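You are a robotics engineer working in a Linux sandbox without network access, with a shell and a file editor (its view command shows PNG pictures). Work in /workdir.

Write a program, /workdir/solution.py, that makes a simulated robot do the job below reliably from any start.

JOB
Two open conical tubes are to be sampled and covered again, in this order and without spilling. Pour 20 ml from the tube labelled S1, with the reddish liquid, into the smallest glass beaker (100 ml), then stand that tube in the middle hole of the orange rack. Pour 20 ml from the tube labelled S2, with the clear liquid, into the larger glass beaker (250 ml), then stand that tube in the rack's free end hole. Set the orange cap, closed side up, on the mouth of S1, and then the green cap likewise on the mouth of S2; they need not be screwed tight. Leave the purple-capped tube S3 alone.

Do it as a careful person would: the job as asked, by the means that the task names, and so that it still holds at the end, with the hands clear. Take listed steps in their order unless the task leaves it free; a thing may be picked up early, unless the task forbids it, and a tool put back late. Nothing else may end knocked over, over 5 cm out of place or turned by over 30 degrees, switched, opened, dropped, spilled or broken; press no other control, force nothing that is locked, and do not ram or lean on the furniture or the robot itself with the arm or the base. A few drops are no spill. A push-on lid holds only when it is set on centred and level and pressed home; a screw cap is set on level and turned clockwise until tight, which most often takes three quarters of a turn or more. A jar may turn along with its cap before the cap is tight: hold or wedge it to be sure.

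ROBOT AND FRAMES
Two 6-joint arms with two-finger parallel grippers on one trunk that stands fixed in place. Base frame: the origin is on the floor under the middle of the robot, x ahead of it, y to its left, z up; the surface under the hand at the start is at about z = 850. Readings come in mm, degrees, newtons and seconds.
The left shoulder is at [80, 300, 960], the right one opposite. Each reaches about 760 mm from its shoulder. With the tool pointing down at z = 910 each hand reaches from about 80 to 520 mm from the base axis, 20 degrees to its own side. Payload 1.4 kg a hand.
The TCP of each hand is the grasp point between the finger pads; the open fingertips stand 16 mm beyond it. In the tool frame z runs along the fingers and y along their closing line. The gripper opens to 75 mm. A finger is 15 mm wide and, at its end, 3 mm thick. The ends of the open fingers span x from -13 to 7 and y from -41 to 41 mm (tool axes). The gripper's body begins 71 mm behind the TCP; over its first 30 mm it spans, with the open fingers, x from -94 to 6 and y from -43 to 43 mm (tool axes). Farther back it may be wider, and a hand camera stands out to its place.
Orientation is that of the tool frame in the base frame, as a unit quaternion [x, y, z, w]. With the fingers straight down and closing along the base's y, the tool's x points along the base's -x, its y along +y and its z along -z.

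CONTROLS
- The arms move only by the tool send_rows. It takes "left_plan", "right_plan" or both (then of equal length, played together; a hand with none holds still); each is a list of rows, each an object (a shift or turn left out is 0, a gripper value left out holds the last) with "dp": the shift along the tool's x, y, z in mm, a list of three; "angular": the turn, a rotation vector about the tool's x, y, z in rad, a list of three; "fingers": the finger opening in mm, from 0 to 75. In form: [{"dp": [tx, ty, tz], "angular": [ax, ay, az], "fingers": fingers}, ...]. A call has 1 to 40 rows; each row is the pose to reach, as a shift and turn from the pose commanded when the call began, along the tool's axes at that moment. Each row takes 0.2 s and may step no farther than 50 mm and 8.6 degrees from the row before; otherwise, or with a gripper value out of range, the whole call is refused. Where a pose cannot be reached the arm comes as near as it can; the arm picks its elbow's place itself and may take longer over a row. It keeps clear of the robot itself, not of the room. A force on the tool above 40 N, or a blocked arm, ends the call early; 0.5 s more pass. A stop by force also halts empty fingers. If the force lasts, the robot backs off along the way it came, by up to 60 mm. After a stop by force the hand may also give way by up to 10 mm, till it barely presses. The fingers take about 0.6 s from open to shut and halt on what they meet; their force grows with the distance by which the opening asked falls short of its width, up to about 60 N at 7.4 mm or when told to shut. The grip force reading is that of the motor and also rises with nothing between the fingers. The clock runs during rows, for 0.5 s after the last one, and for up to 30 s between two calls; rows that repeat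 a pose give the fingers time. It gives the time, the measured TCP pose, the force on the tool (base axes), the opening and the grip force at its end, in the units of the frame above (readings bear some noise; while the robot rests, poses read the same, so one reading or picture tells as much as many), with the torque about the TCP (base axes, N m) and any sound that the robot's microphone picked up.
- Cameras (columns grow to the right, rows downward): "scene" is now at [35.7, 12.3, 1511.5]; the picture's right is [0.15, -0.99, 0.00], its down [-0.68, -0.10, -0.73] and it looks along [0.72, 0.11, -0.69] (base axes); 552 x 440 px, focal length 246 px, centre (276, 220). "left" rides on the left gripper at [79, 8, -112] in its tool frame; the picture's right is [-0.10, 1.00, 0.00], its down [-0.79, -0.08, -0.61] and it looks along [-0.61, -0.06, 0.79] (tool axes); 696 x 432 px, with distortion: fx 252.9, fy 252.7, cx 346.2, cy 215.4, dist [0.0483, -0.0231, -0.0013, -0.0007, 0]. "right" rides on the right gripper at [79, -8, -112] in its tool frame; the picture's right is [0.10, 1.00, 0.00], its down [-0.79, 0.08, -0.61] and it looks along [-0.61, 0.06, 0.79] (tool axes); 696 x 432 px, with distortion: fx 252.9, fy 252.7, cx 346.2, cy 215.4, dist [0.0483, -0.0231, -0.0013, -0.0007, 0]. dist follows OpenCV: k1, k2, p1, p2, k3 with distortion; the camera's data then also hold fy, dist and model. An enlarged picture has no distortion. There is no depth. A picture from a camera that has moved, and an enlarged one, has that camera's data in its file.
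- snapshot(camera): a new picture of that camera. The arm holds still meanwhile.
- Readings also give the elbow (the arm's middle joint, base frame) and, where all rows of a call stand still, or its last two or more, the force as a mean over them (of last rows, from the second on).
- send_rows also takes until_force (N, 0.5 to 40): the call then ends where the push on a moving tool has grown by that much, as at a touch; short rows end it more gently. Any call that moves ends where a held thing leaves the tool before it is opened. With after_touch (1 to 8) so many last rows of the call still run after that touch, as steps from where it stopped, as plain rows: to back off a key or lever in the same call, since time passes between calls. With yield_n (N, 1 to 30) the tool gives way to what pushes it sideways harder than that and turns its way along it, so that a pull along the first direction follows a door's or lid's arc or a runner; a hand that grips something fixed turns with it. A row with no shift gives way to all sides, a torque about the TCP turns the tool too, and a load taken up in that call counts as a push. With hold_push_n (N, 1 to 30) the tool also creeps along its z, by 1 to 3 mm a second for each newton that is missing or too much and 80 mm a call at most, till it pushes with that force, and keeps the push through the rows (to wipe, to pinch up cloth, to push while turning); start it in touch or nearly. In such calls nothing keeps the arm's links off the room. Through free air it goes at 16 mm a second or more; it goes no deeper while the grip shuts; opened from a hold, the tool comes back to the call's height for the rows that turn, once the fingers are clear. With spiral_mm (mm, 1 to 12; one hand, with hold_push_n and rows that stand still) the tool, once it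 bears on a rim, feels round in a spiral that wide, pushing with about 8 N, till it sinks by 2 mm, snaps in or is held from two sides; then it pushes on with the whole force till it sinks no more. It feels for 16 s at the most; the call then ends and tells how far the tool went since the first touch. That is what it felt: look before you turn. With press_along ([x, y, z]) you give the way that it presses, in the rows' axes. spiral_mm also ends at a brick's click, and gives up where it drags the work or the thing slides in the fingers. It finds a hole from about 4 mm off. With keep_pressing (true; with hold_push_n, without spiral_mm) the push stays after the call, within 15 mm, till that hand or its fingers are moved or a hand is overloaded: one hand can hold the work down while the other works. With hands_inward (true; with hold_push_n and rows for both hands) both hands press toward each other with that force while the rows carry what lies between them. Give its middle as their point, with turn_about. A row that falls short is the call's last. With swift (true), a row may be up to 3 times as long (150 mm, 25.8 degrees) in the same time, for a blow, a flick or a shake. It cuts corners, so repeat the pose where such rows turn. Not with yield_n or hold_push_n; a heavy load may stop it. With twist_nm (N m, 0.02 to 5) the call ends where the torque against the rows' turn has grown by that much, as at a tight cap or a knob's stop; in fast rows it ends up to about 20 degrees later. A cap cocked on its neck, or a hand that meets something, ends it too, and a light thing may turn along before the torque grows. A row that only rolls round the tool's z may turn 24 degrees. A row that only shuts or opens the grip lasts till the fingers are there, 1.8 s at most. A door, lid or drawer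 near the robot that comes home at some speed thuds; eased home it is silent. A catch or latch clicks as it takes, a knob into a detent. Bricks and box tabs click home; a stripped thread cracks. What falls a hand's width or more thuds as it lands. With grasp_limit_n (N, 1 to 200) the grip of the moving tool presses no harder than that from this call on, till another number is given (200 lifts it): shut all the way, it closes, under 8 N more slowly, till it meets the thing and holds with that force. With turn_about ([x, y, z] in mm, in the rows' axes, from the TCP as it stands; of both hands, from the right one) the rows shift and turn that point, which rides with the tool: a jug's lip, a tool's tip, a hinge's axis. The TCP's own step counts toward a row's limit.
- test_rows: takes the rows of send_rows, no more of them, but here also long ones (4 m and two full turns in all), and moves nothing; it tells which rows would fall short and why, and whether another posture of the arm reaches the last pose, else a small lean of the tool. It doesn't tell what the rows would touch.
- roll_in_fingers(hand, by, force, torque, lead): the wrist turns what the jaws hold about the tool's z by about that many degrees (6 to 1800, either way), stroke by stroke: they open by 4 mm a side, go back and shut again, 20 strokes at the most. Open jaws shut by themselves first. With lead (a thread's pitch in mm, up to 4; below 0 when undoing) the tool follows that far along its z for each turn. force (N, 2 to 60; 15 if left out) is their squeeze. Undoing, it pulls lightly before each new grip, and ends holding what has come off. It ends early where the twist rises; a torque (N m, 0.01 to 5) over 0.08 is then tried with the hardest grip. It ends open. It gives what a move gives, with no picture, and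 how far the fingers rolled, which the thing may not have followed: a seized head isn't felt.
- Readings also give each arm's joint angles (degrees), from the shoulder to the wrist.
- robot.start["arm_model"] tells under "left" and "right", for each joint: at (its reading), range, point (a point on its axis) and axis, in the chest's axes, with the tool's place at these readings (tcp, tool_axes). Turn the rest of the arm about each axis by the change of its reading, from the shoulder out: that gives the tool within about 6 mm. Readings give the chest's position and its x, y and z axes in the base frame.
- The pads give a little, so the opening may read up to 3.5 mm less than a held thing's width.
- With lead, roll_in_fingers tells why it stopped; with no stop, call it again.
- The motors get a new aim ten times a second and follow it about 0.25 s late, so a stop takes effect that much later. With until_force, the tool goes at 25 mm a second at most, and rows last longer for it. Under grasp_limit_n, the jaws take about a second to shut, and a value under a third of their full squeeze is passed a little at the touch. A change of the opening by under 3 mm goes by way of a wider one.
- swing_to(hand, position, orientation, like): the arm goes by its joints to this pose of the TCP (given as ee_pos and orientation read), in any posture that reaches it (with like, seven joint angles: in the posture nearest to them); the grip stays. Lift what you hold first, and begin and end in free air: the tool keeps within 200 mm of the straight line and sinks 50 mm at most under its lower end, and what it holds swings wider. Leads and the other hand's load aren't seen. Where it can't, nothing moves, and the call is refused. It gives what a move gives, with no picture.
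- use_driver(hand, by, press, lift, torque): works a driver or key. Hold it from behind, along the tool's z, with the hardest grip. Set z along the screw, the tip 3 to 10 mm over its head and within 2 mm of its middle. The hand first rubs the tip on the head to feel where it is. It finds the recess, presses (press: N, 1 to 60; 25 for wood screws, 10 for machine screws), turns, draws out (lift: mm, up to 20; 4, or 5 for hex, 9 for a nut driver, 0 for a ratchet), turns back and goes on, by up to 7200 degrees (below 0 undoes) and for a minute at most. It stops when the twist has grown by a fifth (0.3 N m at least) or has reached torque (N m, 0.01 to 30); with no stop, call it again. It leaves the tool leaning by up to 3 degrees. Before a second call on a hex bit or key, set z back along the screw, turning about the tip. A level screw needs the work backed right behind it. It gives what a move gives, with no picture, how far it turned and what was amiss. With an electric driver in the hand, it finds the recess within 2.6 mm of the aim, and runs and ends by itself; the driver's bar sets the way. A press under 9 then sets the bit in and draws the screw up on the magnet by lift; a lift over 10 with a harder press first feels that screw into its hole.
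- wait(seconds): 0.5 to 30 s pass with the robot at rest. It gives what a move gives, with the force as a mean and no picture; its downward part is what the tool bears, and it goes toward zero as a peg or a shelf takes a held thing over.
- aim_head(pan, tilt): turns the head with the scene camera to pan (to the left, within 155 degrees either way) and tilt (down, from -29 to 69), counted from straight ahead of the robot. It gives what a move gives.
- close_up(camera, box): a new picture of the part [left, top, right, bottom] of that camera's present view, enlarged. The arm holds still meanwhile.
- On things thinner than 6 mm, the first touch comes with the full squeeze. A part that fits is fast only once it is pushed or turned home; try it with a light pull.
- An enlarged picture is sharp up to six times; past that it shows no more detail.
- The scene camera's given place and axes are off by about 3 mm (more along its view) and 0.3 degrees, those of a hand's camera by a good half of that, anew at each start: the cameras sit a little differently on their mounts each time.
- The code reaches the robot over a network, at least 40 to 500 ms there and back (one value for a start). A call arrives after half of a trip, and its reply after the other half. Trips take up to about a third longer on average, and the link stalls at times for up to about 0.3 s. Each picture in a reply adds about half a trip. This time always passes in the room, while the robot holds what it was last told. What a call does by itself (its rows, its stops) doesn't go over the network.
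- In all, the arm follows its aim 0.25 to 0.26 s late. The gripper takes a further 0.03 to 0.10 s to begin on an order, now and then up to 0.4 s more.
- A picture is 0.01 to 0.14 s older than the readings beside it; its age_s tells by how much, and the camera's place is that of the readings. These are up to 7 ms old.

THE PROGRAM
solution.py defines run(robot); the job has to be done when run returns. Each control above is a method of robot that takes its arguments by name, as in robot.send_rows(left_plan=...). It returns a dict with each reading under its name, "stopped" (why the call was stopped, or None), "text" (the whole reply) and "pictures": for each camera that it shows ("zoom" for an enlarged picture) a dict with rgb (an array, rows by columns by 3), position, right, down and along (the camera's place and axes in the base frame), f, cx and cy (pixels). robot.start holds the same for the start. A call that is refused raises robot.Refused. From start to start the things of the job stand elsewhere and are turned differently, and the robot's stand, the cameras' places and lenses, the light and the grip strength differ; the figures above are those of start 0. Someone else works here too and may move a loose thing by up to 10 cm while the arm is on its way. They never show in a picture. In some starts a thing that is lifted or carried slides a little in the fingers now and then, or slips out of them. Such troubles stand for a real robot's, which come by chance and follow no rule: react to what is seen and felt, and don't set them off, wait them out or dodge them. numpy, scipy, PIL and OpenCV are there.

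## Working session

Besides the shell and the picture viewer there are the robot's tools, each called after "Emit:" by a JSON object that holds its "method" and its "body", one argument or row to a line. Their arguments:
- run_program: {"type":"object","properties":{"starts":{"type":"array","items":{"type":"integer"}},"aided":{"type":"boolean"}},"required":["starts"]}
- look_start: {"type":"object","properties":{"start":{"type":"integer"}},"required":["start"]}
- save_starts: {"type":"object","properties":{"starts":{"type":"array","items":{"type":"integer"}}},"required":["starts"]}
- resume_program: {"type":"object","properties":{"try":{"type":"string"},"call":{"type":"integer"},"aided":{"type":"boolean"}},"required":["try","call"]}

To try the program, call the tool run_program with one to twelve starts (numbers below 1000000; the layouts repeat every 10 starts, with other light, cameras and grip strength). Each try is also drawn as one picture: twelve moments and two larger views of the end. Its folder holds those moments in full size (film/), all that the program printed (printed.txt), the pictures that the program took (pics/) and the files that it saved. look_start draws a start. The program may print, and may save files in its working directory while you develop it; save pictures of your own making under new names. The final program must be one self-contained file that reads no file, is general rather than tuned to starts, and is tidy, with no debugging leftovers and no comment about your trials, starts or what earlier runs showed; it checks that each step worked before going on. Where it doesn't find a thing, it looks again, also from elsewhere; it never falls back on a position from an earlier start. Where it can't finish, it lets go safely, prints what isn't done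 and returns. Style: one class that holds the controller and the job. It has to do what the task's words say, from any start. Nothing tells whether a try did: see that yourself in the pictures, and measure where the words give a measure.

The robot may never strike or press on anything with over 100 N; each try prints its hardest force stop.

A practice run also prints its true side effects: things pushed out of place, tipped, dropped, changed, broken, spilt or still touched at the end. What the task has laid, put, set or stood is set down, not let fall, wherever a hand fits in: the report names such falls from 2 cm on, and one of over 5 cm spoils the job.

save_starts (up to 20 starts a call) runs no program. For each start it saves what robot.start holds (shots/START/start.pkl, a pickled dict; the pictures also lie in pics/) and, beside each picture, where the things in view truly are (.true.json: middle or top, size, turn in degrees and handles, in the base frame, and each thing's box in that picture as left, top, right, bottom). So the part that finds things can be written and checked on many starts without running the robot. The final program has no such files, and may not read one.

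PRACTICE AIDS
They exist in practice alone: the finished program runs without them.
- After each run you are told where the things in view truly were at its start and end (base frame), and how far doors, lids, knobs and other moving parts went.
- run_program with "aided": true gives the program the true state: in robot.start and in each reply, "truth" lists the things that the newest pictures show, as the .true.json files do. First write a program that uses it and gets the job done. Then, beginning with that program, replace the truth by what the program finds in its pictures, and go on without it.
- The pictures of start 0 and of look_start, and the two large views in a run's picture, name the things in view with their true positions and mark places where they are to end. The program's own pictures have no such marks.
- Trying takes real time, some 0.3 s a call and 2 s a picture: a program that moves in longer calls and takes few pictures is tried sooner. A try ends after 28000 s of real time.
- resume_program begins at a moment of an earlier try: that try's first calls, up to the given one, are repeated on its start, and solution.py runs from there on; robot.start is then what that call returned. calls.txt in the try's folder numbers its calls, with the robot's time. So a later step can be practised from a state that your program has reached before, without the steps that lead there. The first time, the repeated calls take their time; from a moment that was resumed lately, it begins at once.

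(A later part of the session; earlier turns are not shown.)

View /workdir/tmp/m.png

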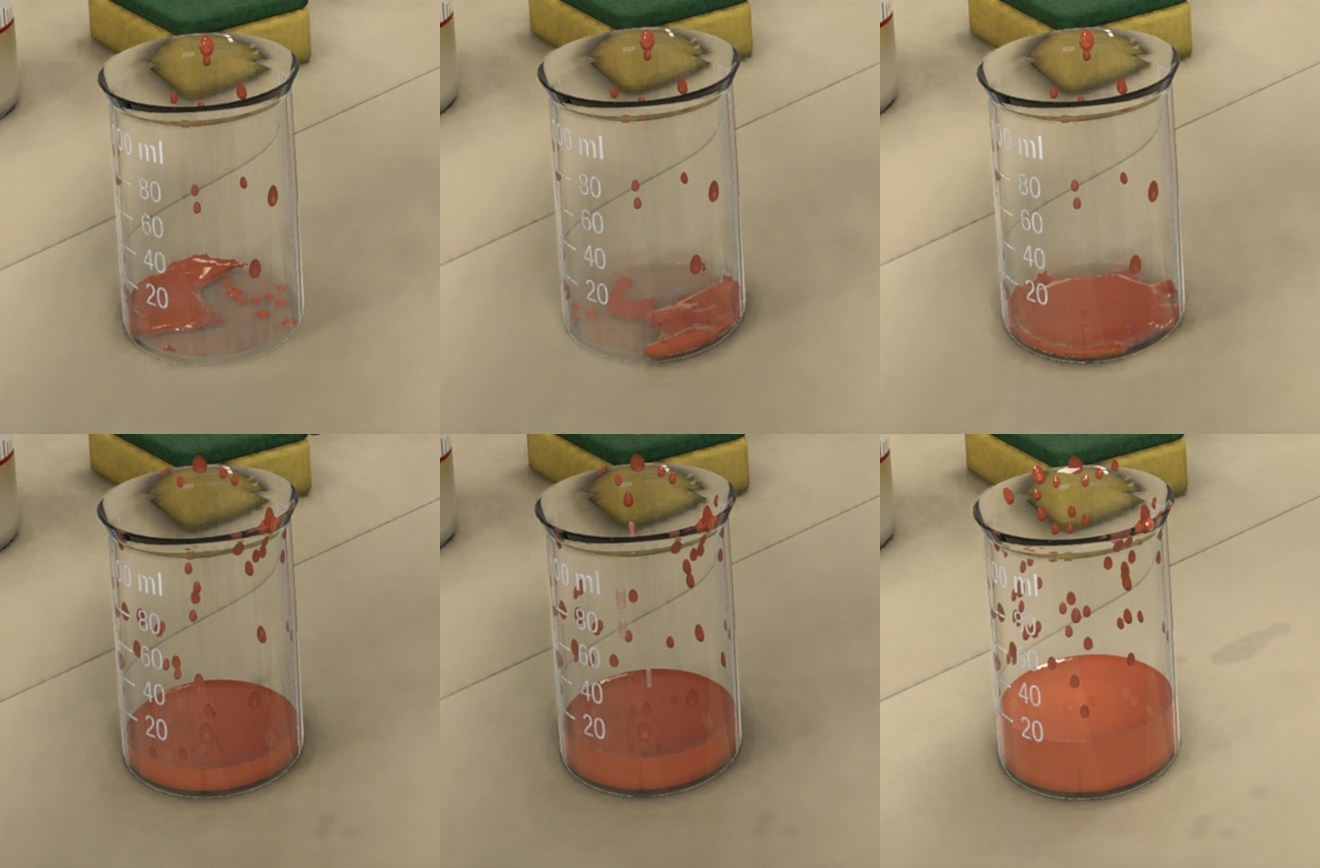

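```bash
cd /workdir; cat b.sh; wc -l dev/p*.py dev/dbg.py; cat dev/p1_geom.py dev/p2_vision.py
```

```text
#!/bin/bash
./build.sh p1_geom.py p2_vision.py p2c_glass.py p2b_plan.py p3_arm.py p4_plan.py p5_job.py "$@"; python3 -c "import solution"
  150 dev/p1_geom.py
  186 dev/p2_vision.py
   97 dev/p2b_plan.py
  149 dev/p2c_glass.py
  269 dev/p3_arm.py
   66 dev/p4_plan.py
  315 dev/p5_job.py
   83 dev/dbg.py
 1315 total
from types import SimpleNamespace

import cv2
import numpy as np
from scipy.ndimage import gaussian_filter1d
from scipy.spatial.transform import Rotation

X, Y, Z = np.eye(3)
BENCH = 850.0
WORK_AREA = np.array([[300.0, -420.0], [790.0, 420.0]])
SIDE, OTHER = {"left": 1, "right": -1}, {"left": "right", "right": "left"}

# The arm. Joint angles are in degrees and counted for both arms as for the right one.
PAN, SHOULDER, PITCH, ROLL = 0, 1, 3, 5
JOINT_MIN = np.array([-140, -88, 2, -88, 2, -118.0])
JOINT_MAX = np.array([140, 118, 175, 88, 178, 118.0])
UPPER_ARM, FOREARM, WRIST = 264.0, np.array([245.0, 0, 60]), 74.0
TCP_FROM_WRIST = np.array([44.0, 0, 166.3])
TOOL_AHEAD = np.array([[0, 0, 1], [0, 1, 0], [-1, 0, 0.0]])
FRICTION = np.array([0.25, 0.6, 0.55, 0.35, 0.3, 0.3])
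BACKLASH = np.array([0.42, 0.06, 0.02, 0.02, 0.25, 0.06])


# ---------------------------------------------------------------- poses (4 x 4 matrices)

def unit(v):
    return v / (np.linalg.norm(v, axis=-1, keepdims=True) + 1e-12)


def turn(axis, degrees):
    """Rotation matrices about one axis."""
    vectors = np.radians(np.asarray(degrees, float))[..., None] * unit(np.asarray(axis, float))
    return Rotation.from_rotvec(vectors.reshape(-1, 3)).as_matrix().reshape(vectors.shape + (3,))


def pose(position=(0, 0, 0), rotation=np.eye(3)):
    position, rotation = np.asarray(position, float), np.asarray(rotation, float)
    result = np.zeros(np.broadcast_shapes(position.shape[:-1], rotation.shape[:-2]) + (4, 4))
    result[..., :3, :3], result[..., :3, 3], result[..., 3, 3] = rotation, position, 1
    return result


def place(frame):
    return frame[..., :3, 3]


def inverse(frame):
    return np.linalg.inv(frame)


def carry(frame, points):
    """Points given in a frame, in the axes that the frame is given in."""
    return np.asarray(points, float) @ np.swapaxes(frame[..., :3, :3], -1, -2) + (
        place(frame) if frame.ndim == 2 else place(frame)[..., None, :])


def shifted(frame, shift):
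    return pose(shift) @ frame


def from_step(step):
    """The pose for a shift in mm and a rotation vector in degrees."""
    return pose(step[..., :3], Rotation.from_rotvec(np.radians(step[..., 3:])).as_matrix())


def to_step(frame):
    return np.concatenate([place(frame), np.degrees(Rotation.from_matrix(frame[..., :3, :3]).as_rotvec())], -1)


def upright(frame):
    """The same pose, turned by as little as makes its z point up."""
    return pose(place(frame), Rotation.align_vectors([Z], [frame[:3, 2]])[0].as_matrix() @ frame[:3, :3])


def lean(frame):
    return np.degrees(np.arccos(min(1, frame[2, 2])))


def heading(yaw, pitch, roll=0.0):
    """Tool orientation with the fingers turned left by yaw and down by pitch."""
    return turn(Z, yaw) @ turn(Y, pitch) @ turn(X, roll) @ TOOL_AHEAD


def yaw_of(tool):
    return np.degrees(np.arctan2(tool[..., 1, 2], tool[..., 0, 2]))


def between(start, end, mm, degrees):
    """Poses on the straight way from start to end, eased at both ends, in steps no longer than given."""
    shift = place(end) - place(start)
    spin = to_step(inverse(start) @ end)[3:]
    steps = max(np.linalg.norm(shift) / mm, np.linalg.norm(spin) / degrees)
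    count = int(np.ceil(steps)) + (2 if steps > 1.5 else 0)
    speed = np.minimum(1, np.minimum(np.arange(count) + 0.5, np.arange(count)[::-1] + 0.5) / 2) if count else np.ones(1)
    share = (np.cumsum(speed) / speed.sum())[:, None]
    return pose(place(start) + share * shift,
                start[:3, :3] @ Rotation.from_rotvec(np.radians(share * spin)).as_matrix())


# ---------------------------------------------------------------- kinematics

def arm_base(hand):
    return np.array([60.0, 300.0 * SIDE[hand], 960.0])


def tool_pose(hand, q):
    q = np.asarray(q, float)
    axes = turn(Z, q[..., 0])
    point = arm_base(hand) + 20 * axes[..., 0]
    axes = axes @ turn(Y, q[..., 1])
    point = point + UPPER_ARM * axes[..., 2]
    axes = axes @ turn(Y, q[..., 2] - 90)
    point = point + axes @ FOREARM
    axes = axes @ turn(Y, q[..., 3])
    point = point + WRIST * axes[..., 0]
    axes = axes @ turn(Z, 90 - q[..., 4]) @ turn(X, q[..., 5]) @ TOOL_AHEAD
    return pose(point + axes @ TCP_FROM_WRIST, axes)


def joint_angles(hand, tool):
    """The elbow-up joint angles for tool poses; not a number where they are too far away."""
    wrist = place(tool) - tool[..., :3, :3] @ TCP_FROM_WRIST - arm_base(hand)
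    pan = np.arctan2(wrist[..., 1], wrist[..., 0])
    axes = turn(Z, -np.degrees(pan)) @ tool[..., :3, :3] @ TOOL_AHEAD.T
    yaw = np.arcsin(np.clip(axes[..., 1, 0], -1, 1))
    pitch = np.arctan2(-axes[..., 2, 0], axes[..., 0, 0])
    roll = np.arctan2(-axes[..., 1, 2], axes[..., 1, 1])
    out = np.hypot(wrist[..., 0], wrist[..., 1]) - 20 - WRIST * np.cos(pitch)
    up = wrist[..., 2] + WRIST * np.sin(pitch)
    forearm = np.linalg.norm(FOREARM)
    cosine = (out ** 2 + up ** 2 - UPPER_ARM ** 2 - forearm ** 2) / (2 * UPPER_ARM * forearm)
    bend = np.arccos(np.where(np.abs(cosine) < 1, cosine, np.nan))
    shoulder = np.arctan2(out, up) - np.arctan2(forearm * np.sin(bend), UPPER_ARM + forearm * np.cos(bend))
    elbow = bend + np.arctan2(FOREARM[2], FOREARM[0])
    return np.degrees(np.stack([pan, shoulder, elbow, pitch - shoulder - elbow + np.pi / 2, np.pi / 2 - yaw, roll], -1))


def joint_room(q):
    """Degrees left to the nearest joint limit or to the stretched elbow."""
    room = np.minimum(q - JOINT_MIN, JOINT_MAX - q).min(-1)
    return np.nan_to_num(np.minimum(room, (q[..., 2] - 26) / 2), nan=-90)


def sag(q):
    """How far the joints give under the arm's weight, beyond what their motors read."""
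    upper, fore, wrist = np.radians([q[..., 1], q[..., 1] + q[..., 2] - 90, q[..., 1] + q[..., 2] + q[..., 3] - 90])
    give = np.zeros(q.shape)
    give[..., 1] = 0.43 * np.sin(upper) + 0.24 * np.cos(fore)
    give[..., 3] = 0.55 * np.cos(wrist)
    return give


# ---------------------------------------------------------------- pictures

def make_view(picture, bench=None):
    """A picture with its camera: frame has the picture's right, down and along as its axes."""
    left, _, right = np.linalg.svd(np.column_stack([picture["right"], picture["down"], picture["along"]]))
    rgb = picture["rgb"].astype(np.float32)
    return SimpleNamespace(
        rgb=rgb, bench=bench_colour(rgb) if bench is None else bench, blurs={},
        frame=pose(picture["position"], left @ right), focal=np.array([picture["f"], picture.get("fy", picture["f"])]),
        centre=np.array([picture["cx"], picture["cy"]]) - 0.5, distortion=np.array(picture.get("dist", np.zeros(5)), float))


def bench_colour(rgb):
    hue, saturation, value = np.moveaxis(cv2.cvtColor(rgb / 255, cv2.COLOR_RGB2HSV), -1, 0)
    beige = (hue > 20) & (hue < 110) & (saturation > 0.08) & (saturation < 0.45) & (value > 0.45)
    return np.median(rgb[beige] if beige.any() else rgb.reshape(-1, 3), 0)


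def blurred(view, blur):
    """The logarithm of a picture's colours relative to the bench's, blurred."""
    if blur not in view.blurs:
        view.blurs[blur] = np.log((cv2.GaussianBlur(view.rgb, (0, 0), blur) + 10) / (view.bench + 10))
    return view.blurs[blur]


def project(view, points):
    local = (np.asarray(points, float) - place(view.frame)) @ view.frame[:3, :3]
    depth = np.maximum(local[..., 2], 1e-3)
    x, y = np.clip(local[..., 0] / depth, -1.8, 1.8), np.clip(local[..., 1] / depth, -1.3, 1.3)
    if view.distortion.any():
        k1, k2, p1, p2, k3 = view.distortion
        r2 = x * x + y * y
        gain = 1 + r2 * (k1 + r2 * (k2 + r2 * k3))
        x, y = x * gain + 2 * p1 * x * y + p2 * (r2 + 2 * x * x), y * gain + p1 * (r2 + 2 * y * y) + 2 * p2 * x * y
    return np.stack([x, y], -1) * view.focal + view.centre


def rays(view, pixels):
    flat = (np.asarray(pixels, float) - view.centre) / view.focal
    if view.distortion.any():
        flat = cv2.undistortPoints(flat.reshape(-1, 1, 2), np.eye(3), view.distortion).reshape(flat.shape)
    return unit(np.concatenate([flat, np.ones(flat.shape[:-1] + (1,))], -1) @ view.frame[:3, :3].T)


def at_height(view, pixels, height):
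    """Where the sight lines of pixels meet a level plane."""
    lines = rays(view, pixels)
    return place(view.frame) + lines * ((height - place(view.frame)[2]) / np.minimum(lines[..., 2:], -1e-3))


def in_view(view, pixels, margin=3):
    return ((pixels > margin) & (pixels < np.array(view.rgb.shape[1::-1]) - 1 - margin)).all(-1)


def sample(image, pixels):
    grid = np.ascontiguousarray(pixels.reshape(-1, pixels.shape[-2], 2), np.float32)
    values = cv2.remap(image, grid, None, cv2.INTER_LINEAR, borderMode=cv2.BORDER_REPLICATE)
    return values.reshape(pixels.shape[:-1] + image.shape[2:])


def joined(curves):
    return tuple(np.concatenate(part) for part in zip(*curves))


def box(low, high):
    return np.array([(x, y, z) for x in (low[0], high[0]) for y in (low[1], high[1]) for z in (low[2], high[2])], float)


# ---------------------------------------------------------------- the rack, which also serves as a gauge

RACK_HOLES = np.array([-84.0, -42, 0, 42, 84])
HOLES = {"S3": RACK_HOLES[0], "S1": RACK_HOLES[2], "S2": RACK_HOLES[4]}
RACK_TOP, RACK_UNDER, RACK_FLOOR, HOLE_RADIUS = 54.3, 50.1, 3.8, 15.5
RACK_BOARDS = [((-36, -110, 0), (36, 110, RACK_FLOOR)), ((-30, -110, 0), (30, -106, RACK_TOP)),
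               ((-30, 106, 0), (30, 110, RACK_TOP)), ((-30, -110, RACK_UNDER), (30, 110, RACK_TOP))]


def orange(colours):
    """How orange colours are that are given relative to the bench's."""
    return colours[..., 0] - colours[..., 2]


def rack_edges():
    """Points on the rack's edges, and the edges' directions there."""
    def line(start, end, spacing):
        run = np.subtract(end, start)
        count = int(np.linalg.norm(run) / spacing)
        return start + run * ((np.arange(count) + 0.5) / count)[:, None], np.tile(unit(run), (count, 1))

    out = turn(Z, np.arange(0, 360, 15)) @ X
    curves = [(HOLE_RADIUS * out + [0, hole, z], np.cross(Z, out)) for hole in RACK_HOLES for z in (RACK_UNDER, RACK_TOP)]
    for s in (-1, 1):
        curves += [line((s * x, -108, z), (s * x, 108, z), 5)
                   for x, z in ((36, 0), (36, RACK_FLOOR), (30, RACK_UNDER), (30, RACK_TOP))]
        curves += [line((s * 30, y, 6), (s * 30, y, 48), 4) for y in (-110, -106, 106, 110)]
        curves += [line((-x, s * 110, z), (x, s * 110, z), 4) for x, z in ((34, 0), (28, RACK_TOP))]
    return joined(curves)


def hits_rack(eye, lines):
    hit = []
    for low, high in RACK_BOARDS:
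        a, b = (low - eye) / (lines + 1e-12), (high - eye) / (lines + 1e-12)
        enter, leave = np.minimum(a, b).max(-1), np.maximum(a, b).min(-1)
        hit.append((enter < leave) & (enter > 0))
    ends = [eye + lines * along[..., None] for along in (enter, leave)]
    for hole in RACK_HOLES:
        hit[-1] &= ~np.all([np.hypot(end[..., 0], end[..., 1] - hole) < HOLE_RADIUS for end in ends], 0)
    return np.any(hit, 0)


def rack_outline(view, frame):
    """The edge points that lie on the rack's outline in a view, their pixels and outward normals there."""
    eye = carry(inverse(frame), place(view.frame))
    points, tangents = rack_edges()
    pixels = project(view, carry(frame, points))
    normals = unit(project(view, carry(frame, points + 0.2 * tangents)) - pixels)[:, ::-1] * [1, -1]
    scale = view.focal[0] / np.linalg.norm(eye - points, axis=1, keepdims=True)
    hit = [hits_rack(eye, rays(view, pixels + mm * scale * normals) @ frame[:3, :3]) for mm in (-1.8, -0.35, 0.35, 1.8)]
    keep = (hit[0] == hit[1]) & (hit[2] == hit[3]) & (hit[1] != hit[2]) & in_view(view, pixels)
    keep &= (carry(frame, points) - place(view.frame)) @ view.frame[:3, 2] > 20
    return points[keep], pixels[keep], (normals * np.where(hit[1], 1, -1)[:, None])[keep]


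def orange_edges(view, pixels, normals, reach):
    """How far along each normal orange gives way to a pale background, and whether it does."""
    offsets = np.arange(-reach - 4, reach + 4.01, 0.5)
    profiles = sample(view.rgb, pixels[:, None] + normals[:, None] * offsets[:, None]) / view.bench
    beyond = profiles[:, np.minimum(np.arange(len(offsets)) + 6, len(offsets) - 1)]
    fall = -gaussian_filter1d(orange(profiles), 1.5, axis=1, order=1) * ((orange(beyond) < 0.25) & (beyond[..., 1] > 0.42))
    best = 8 + fall[:, 8:-8].argmax(1)
    before, peak, after = (fall[np.arange(len(best)), best + k] for k in (-1, 0, 1))
    fine = np.clip(0.5 * (before - after) / np.minimum(before - 2 * peak + after, -1e-8), -1, 1)
    return offsets[best] + 0.5 * fine, (peak > 0.025) & (before <= peak) & (after <= peak)


def fit_rack(view, guess, spread, reach):
    """Moves the rack from a guessed pose until its outline lies on the picture's edges.

    spread is the guess's uncertainty in the rack's axes (mm, degrees), reach the first search width
    in pixels. Gives the pose and the weight of the evidence for it, or None if the rack is not there.
    """
    frame, prior = guess, np.diag(1 / np.array(spread, float) ** 2)
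    for width in np.geomspace(reach, 2, 6).round():
        points, pixels, normals = rack_outline(view, frame)
        if len(points) < 30:
            return None
        offsets, found = orange_edges(view, pixels, normals, width)
        points, normals, targets = points[found], normals[found], (pixels + normals * offsets[:, None])[found]
        for _ in range(3):
            miss, *nudged = (((project(view, carry(frame @ from_step(step), points)) - targets) * normals).sum(1)
                             for step in 0.01 * np.eye(7, 6, -1))
            slopes = (np.array(nudged) - miss).T / 0.01
            weighted = slopes.T / (1 + (4 * miss / width) ** 2) / (0.3 * width) ** 2
            pull = weighted @ miss + prior @ to_step(inverse(guess) @ frame)
            frame = frame @ from_step(-np.linalg.solve(weighted @ slopes + prior, pull))
    count = int((np.abs(miss) < 0.6 + view.focal[0] / 700).sum())
    fit = SimpleNamespace(frame=frame, weight=weighted @ slopes, count=count, share=count / len(found))
    return fit if count >= 30 and fit.share >= 0.3 else None


def swivel_onto_rack(view, frame, degrees):
    """The rack's pose after the swivel about the camera that best lays it on the orange in the picture."""
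    points, _, normals = rack_outline(view, frame)
    if not len(points):
        return frame
    mask = cv2.GaussianBlur((orange(view.rgb / view.bench) > 0.4).astype(np.float32), (0, 0), 2.5)
    steps = np.arange(-degrees, degrees + 0.1, 0.8)
    turns = np.stack(np.meshgrid(steps, steps, steps[::4]), -1).reshape(-1, 3)
    frames = view.frame @ from_step(np.hstack([0 * turns, turns])) @ inverse(view.frame) @ frame
    pixels = project(view, carry(frames, points))
    return frames[(sample(mask, pixels - 3 * normals) - sample(mask, pixels + 3 * normals)).sum(1).argmax()]


def rough_rack(view):
    """The pose of the largest orange patch on the bench, with its y along the patch, or None."""
    mask = (orange(view.rgb / view.bench) > 0.5).astype(np.uint8)
    _, labels = cv2.connectedComponents(cv2.morphologyEx(mask, cv2.MORPH_CLOSE, np.ones((3, 3))))
    spots = at_height(view, np.argwhere(mask)[:, ::-1], BENCH + 0.7 * RACK_TOP)[:, :2] if mask.any() else np.zeros((0, 2))
    labels = labels[mask > 0] * ((spots > WORK_AREA[0]) & (spots < WORK_AREA[1])).all(1)
    if np.count_nonzero(labels) < 100:
        return None
    middle, size, angle = cv2.minAreaRect(spots[labels == np.bincount(labels[labels > 0]).argmax()].astype(np.float32))
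    return pose((*middle, BENCH), turn(Z, angle + 90 * (size[0] > size[1])))
```

```bash
cd /workdir; cat dev/p2c_glass.py dev/p2b_plan.py
```

```text
# ---------------------------------------------------------------- finding round things

TUBE_RADIUS, TUBE_HEIGHT, BORE, CONE_TOP = 14.0, 113.0, 13.2, 16.6
CAP_RADIUS, CAP_HEIGHT = 17.4, 11.6

# Ways in which a thing's pose is searched: shifts in mm and turns in degrees, in its own axes.
SLIDE, SHIFT, FREE = np.eye(6)[:2], np.eye(6)[:3], np.eye(6)[:5]


def arc(eye, radius, height, first, last, count, up):
    """Points, tangents and outward directions on a ring, between two angles counted from the eye's side."""
    angles = np.arctan2(eye[1], eye[0]) + np.radians(np.linspace(first, last, count))
    out = np.column_stack([np.cos(angles), np.sin(angles), np.zeros(count)])
    return radius * out + height * Z, np.cross(Z, out), np.tile(up * Z, (count, 1))


def sides(eye, radius, low, high, count):
    """The same for the two lines along which a cylinder turns away from the eye."""
    spread = np.degrees(np.arccos(min(1, radius / np.hypot(eye[0], eye[1]))))
    feet = np.repeat(arc(eye, radius, 0, -spread, spread, 2, 0)[0], count, 0)
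    return feet + np.tile(np.linspace(low, high, count), 2)[:, None] * Z, np.tile(Z, (2 * count, 1)), unit(feet)


def cylinder(eye, radius, low, high, count):
    """The outline of a cylinder, with about count points on each of its four parts."""
    far, near = (100, 260), (-80, 80)
    return joined([arc(eye, radius, high, *(far if eye[2] > high else near), count, 1),
                   arc(eye, radius, low, *(near if eye[2] > low else far), count, -1),
                   sides(eye, radius, low + 1, high - 1, int(np.clip(count * (high - low) / (3 * radius), 4, count)))])


def plastic_contrast(inside, _on, outside):
    return ((inside - outside) @ np.array([[-1, 0], [0, -1.6], [1, 1]], np.float32)).max(-1) / 0.08


def glass_contrast(inside, on, outside):
    return (np.minimum(inside, outside) - on).mean(-1) / 0.04


def redness(colours):
    return colours[..., 0] - colours[..., 1]


def tube_shape(red):
    def body(colours):
        return redness(colours) > 0.3 if red else (redness(colours) < 0.1) & (colours[..., 2] - colours[..., 0] > 0.05)

    def edges(eye):
        return joined([cylinder(eye, TUBE_RADIUS, 0, TUBE_HEIGHT, 18), arc(eye, BORE, CONE_TOP, -70, 70, 14 * red, -1)])

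    return SimpleNamespace(radius=TUBE_RADIUS, height=TUBE_HEIGHT, contrast=plastic_contrast, edges=edges,
                           body=body, body_heights=(20, 28))


def cap_shape(tint):
    tint = np.array(tint, np.float32)
    return SimpleNamespace(radius=CAP_RADIUS, height=CAP_HEIGHT, body_heights=(6, 11), body=lambda colours: colours @ tint > 0.45,
                           contrast=lambda inside, _on, outside: (inside - outside) @ tint / 0.5,
                           edges=lambda eye: cylinder(eye, CAP_RADIUS, 0, CAP_HEIGHT, 22))


def beaker_shape(radius, height):
    return SimpleNamespace(radius=radius + 1, height=height, contrast=glass_contrast, body_heights=(1.1 * height, 1.3 * height),
                           body=lambda colours: (np.ptp(colours, axis=-1) < 0.2) & (colours[..., 1] > -0.6),
                           edges=lambda eye: arc(eye, radius, height, -115, 115, 50, 1))


SHAPES = {"S1": tube_shape(True), "S2": tube_shape(False),
          "small beaker": beaker_shape(26.4, 70.5), "large beaker": beaker_shape(36.4, 95.5),
          "orange cap": cap_shape((1.2, -0.6, -0.6)), "green cap": cap_shape((-1, 1, 0))}
PURPLE_CAP = cap_shape((0, -1, 1))
TUBE_TOP = SimpleNamespace(radius=TUBE_RADIUS, height=TUBE_HEIGHT, contrast=plastic_contrast,
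                           edges=lambda eye: sides(eye, TUBE_RADIUS, 60, TUBE_HEIGHT - 6, 24))


def extent(shape, frame):
    return carry(frame, box((-shape.radius, -shape.radius, 0), (shape.radius, shape.radius, shape.height)))


def match(view, shape, frames, mm):
    """For each pose of a shape, how well the picture bears it out to within some mm, up to 1."""
    eye = carry(inverse(frames[len(frames) // 2]), place(view.frame))
    blur = round(float(np.clip(max(mm, 0.25) * view.focal[0] / np.linalg.norm(eye), 0.9, 8)), 1)
    points, tangents, outward = shape.edges(eye)
    pixels, ahead, beyond = (project(view, carry(frames, points + 0.1 * way)) for way in (0, tangents, outward))
    normals = unit(ahead - pixels)[..., ::-1] * [1, -1]
    normals *= np.sign((normals * (beyond - pixels)).sum(-1, keepdims=True)) * 1.5 * blur
    evidence = np.tanh(shape.contrast(*(sample(blurred(view, blur), pixels + k * normals) for k in (-1, 0, 1))))
    return (np.maximum(evidence, -0.3) * in_view(view, pixels)).mean(-1)


def home_in(views, shape, frame, ways, reach):
    """Searches round a pose along some ways (steps of about 1 mm), coarsely first. Gives the best pose and its match."""
    step = max(reach / {2: 12, 3: 6}.get(len(ways), 2), 0.4)
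    while True:
        offsets = np.arange(-round(reach / step), round(reach / step) + 1) * step
        frames = frame @ from_step(np.stack(np.meshgrid(*[offsets] * len(ways)), -1).reshape(-1, len(ways)) @ ways)
        scores = np.mean([match(view, shape, frames, 0.6 * step) for view in views], 0)
        frame = frames[scores.argmax()]
        if step < 0.1:
            return frame, scores.max()
        reach, step = (1.4 if len(ways) < 4 else 0.8) * step, (0.5 if len(ways) < 4 else 0.8) * step


def fit_held(views, shape, frame):
    """The same for a thing between the fingers, where it may have slid or swung about their closing line."""
    swing = np.array([-np.radians(0.6 * shape.height), 0, 0, 0, 1, 0])
    moved, _ = home_in(views, shape, frame, np.array([0.6 * FREE[0], FREE[2], swing]), 14)
    stayed, moved = (home_in(views, shape, guess, np.vstack([FREE[:3], 0.4 * FREE[3], swing]), 2) for guess in (frame, moved))
    return moved if moved[1] > stayed[1] + 0.02 else stayed


def search(view, shape, taken):
    """The best place for a shape standing on the bench, of those that are not taken, and its match."""
    spots = np.mgrid[slice(*WORK_AREA[:, 0], 4), slice(*WORK_AREA[:, 1], 4), BENCH:BENCH + 1].reshape(3, -1).T
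    spots = spots[in_view(view, project(view, spots + 0.7 * shape.height * Z), 10) & ~taken(spots)]
    if not len(spots):
        return pose(), 0.0
    spots = spots[np.argsort(np.linalg.norm(place(view.frame) - spots, axis=1))]
    away = place(view.frame) - spots
    frames = pose(spots, turn(Z, np.degrees(np.arctan2(away[:, 1], away[:, 0]))))
    body = np.vstack([arc(X, 0.9 * shape.radius, z, -40, 40, 5, 0)[0] for z in shape.body_heights])
    coloured = 0.25 + 0.75 * shape.body(sample(blurred(view, 1), project(view, carry(frames, body)))).mean(-1)
    scores = coloured * np.concatenate([match(view, shape, part, 2) for part in np.array_split(frames, 1 + len(frames) // 1000)])
    best = [(*home_in([view], shape, pose(spots[i]), SLIDE, 4), coloured[i]) for i in np.argsort(scores)[-6:]]
    return max(((frame, score * colour) for frame, score, colour in best), key=lambda found: found[1])


def liquid_level(views, red, low, high):
    """The height on a tube's axis of the liquid's surface, and how plain it is. Each view has the tube's pose as found.

    The edge of the surface is an oval: in clear liquid it is darker within, in red liquid it is redder below.
    """
    def contrast(inside, _on, outside):
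        if red:
            return (np.maximum(redness(inside), 0.05) - np.maximum(redness(outside), 0.05)) / 0.12
        return (outside - inside)[..., 1] / 0.12

    levels, scores = np.arange(low, high, 0.1), 0
    for view in views:
        out = turn(Z, np.arange(0, 360, 5)) @ X
        out -= np.outer(out @ view.found[2, :3] / view.found[2, 2], Z)
        edges = BORE * out, np.roll(out, 1, 0) - np.roll(out, -1, 0), 0 * out + Z if red else out
        oval = SimpleNamespace(edges=lambda _eye: edges, contrast=contrast)
        scores += match(view, oval, view.found @ pose(levels[:, None] * Z), 0.5) / len(views)
    best = scores.argmax()
    return levels[best], scores[best], scores[np.abs(levels - levels[best]) > 3].max()


# ---------------------------------------------------------------- room for the arm

TRAVEL, GRIP_HEIGHT = 1065.0, 72.0


def at_travel(tool):
    return shifted(tool, (TRAVEL - place(tool)[..., 2:]) * Z)


def hand_balls(hand, opening):
    """Balls (x, y, z, radius, in the tool frame) that cover the fingers, the gripper and its camera."""
    balls = [(x, y, -80, 10) for x in np.linspace(-86, -2, 6) for y in np.linspace(-33, 33, 5)]
    balls += [(-44, 0, z, 31) for z in (-105, -135)] + [(-84, 0, -102, 16), (79, 8 * SIDE[hand], -112, 19)]
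    balls += [(x, 6 * SIDE[hand], -122, 12) for x in (0, 20, 40, 58)]
    for s in (-1, 1):
        for z, thick in ((13, 2), (2, 3.5), (-10, 6), (-23, 8.5), (-36, 11), (-50, 13), (-64, 13)):
            far = -78 if z < -55 else -8 + 0.65 * (z - 16) + thick / 2
            balls += [(x, s * (opening / 2 + thick + (16 - z) / 25), z, thick + 1)
                      for x in np.linspace(far, 7 - thick, 2 + int(-far / 14))]
    return np.array(balls, float)


def tube_balls():
    return np.array([(0, 0, z, TUBE_RADIUS + 1) for z in np.linspace(8, TUBE_HEIGHT - 7, 9)])


def arm_balls(hand, tools, q):
    """Middles and radii of balls that cover the wrist and the forearm."""
    wrist = place(tools) - tools[..., :3, :3] @ TCP_FROM_WRIST
    pan, upper, pitch = (np.radians(a)[..., None] for a in (q[..., 0], q[..., 1], q[..., 1:4].sum(-1) - 90))
    out = np.cos(pan) * X + np.sin(pan) * Y
    joint = wrist - WRIST * (np.cos(pitch) * out - np.sin(pitch) * Z)
    motor = wrist + 45 * (np.sin(pitch) * out + np.cos(pitch) * Z)
    elbow = arm_base(hand) + 20 * out + UPPER_ARM * (np.sin(upper) * out + np.cos(upper) * Z)
    middles = [wrist, motor, (wrist + joint) / 2] + [joint + share * (elbow - joint) for share in (0, 0.2, 0.4, 0.6)]
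    return np.stack(middles, -2), np.array([40, 42, 45, 52, 50, 50, 50.0])


def gaps(points, posts, rack):
    """The distance from points to the nearest of the rack and some upright cylinders (x, y, radius, top)."""
    def outside(parts):
        return np.linalg.norm(np.maximum(parts, 0), axis=-1) + np.minimum(parts.max(-1), 0)

    local = (points - place(rack)) @ rack[:3, :3]
    nearest = outside(np.abs(local) - [33, 110, RACK_TOP])
    for x, y, radius, top in posts:
        across = np.hypot(points[..., 0] - x, points[..., 1] - y) - radius
        nearest = np.minimum(nearest, outside(np.stack([across, points[..., 2] - top], -1)))
    return nearest


def held_at(pitch, point, height):
    """The pose in the tool frame of an upright thing whose axis passes a point of the fingers at some height."""
    return inverse(pose(height * Z - heading(0, pitch) @ point, heading(0, pitch)))


# How things are taken: the hold, the opening, the squeeze, the height from which the hand comes straight
# down, and the heights at which it looks again.
TUBE_GRIP = SimpleNamespace(hold=held_at(28, (-3, 0, 0), GRIP_HEIGHT), opening=70, force=55, above=76, looks=(0,))
CAP_GRIP = SimpleNamespace(hold=held_at(58, (4.9, 0, 17.3), 2.2), opening=64, force=15, above=40, looks=(25, 6))

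# Pouring: the fall of the level in a tube for the dose and for one ml, and the least tilt at which it runs.
DOSE, MM_PER_ML = 20.0, 1000 / (np.pi * BORE ** 2)
MM_PER_DEGREE = 3.8


def brim_tilt(level):
    """The tilt at which a tube that is filled to this level begins to run."""
    return 74 + (72 - level) / MM_PER_DEGREE


def pouring_poses(hold, spot, yaw, side, tilts):
    """Tool poses that tilt a held tube, with its lip over a spot and the fingers' heading at yaw.

    side is the direction round the tube, from its x, in which it is tipped. Below the tilt at which
    pouring can begin the tube is higher, so that upright it clears everything on the bench.
    """
    tilts = np.asarray(tilts, float)
    out = turn(Z, side) @ X
    tipped = turn(np.cross(Z, out), tilts)
    fingers = tipped @ hold[2, :3]
    tipped = turn(Z, yaw - np.degrees(np.arctan2(fingers[:, 1], fingers[:, 0]))) @ tipped
    rise = np.cos(np.radians(np.minimum(tilts / 66, 1) * 90)) ** 2 * (TRAVEL + TUBE_HEIGHT - GRIP_HEIGHT - spot[2])
    lip = TUBE_RADIUS * out + TUBE_HEIGHT * Z
    flow = unit((tipped @ (out + Z)) * [1, 1, 0])
    return pose(spot + rise[:, None] * Z - 5 * flow - tipped @ lip, tipped) @ inverse(hold)


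def stream_gap(hand, hold, side):
    """How near to the fingers the stream runs when a held tube is tipped to that side."""
    out = turn(Z, side) @ X
    down = np.sin(np.radians(78)) * out - np.cos(np.radians(78)) * Z
    stream = carry(hold, TUBE_RADIUS * out + TUBE_HEIGHT * Z + np.arange(0, 60, 3)[:, None] * down)
    balls = hand_balls(hand, 2 * TUBE_RADIUS)
    return (np.linalg.norm(stream[:, None] - balls[:, :3], axis=-1) - balls[:, 3]).min()
```

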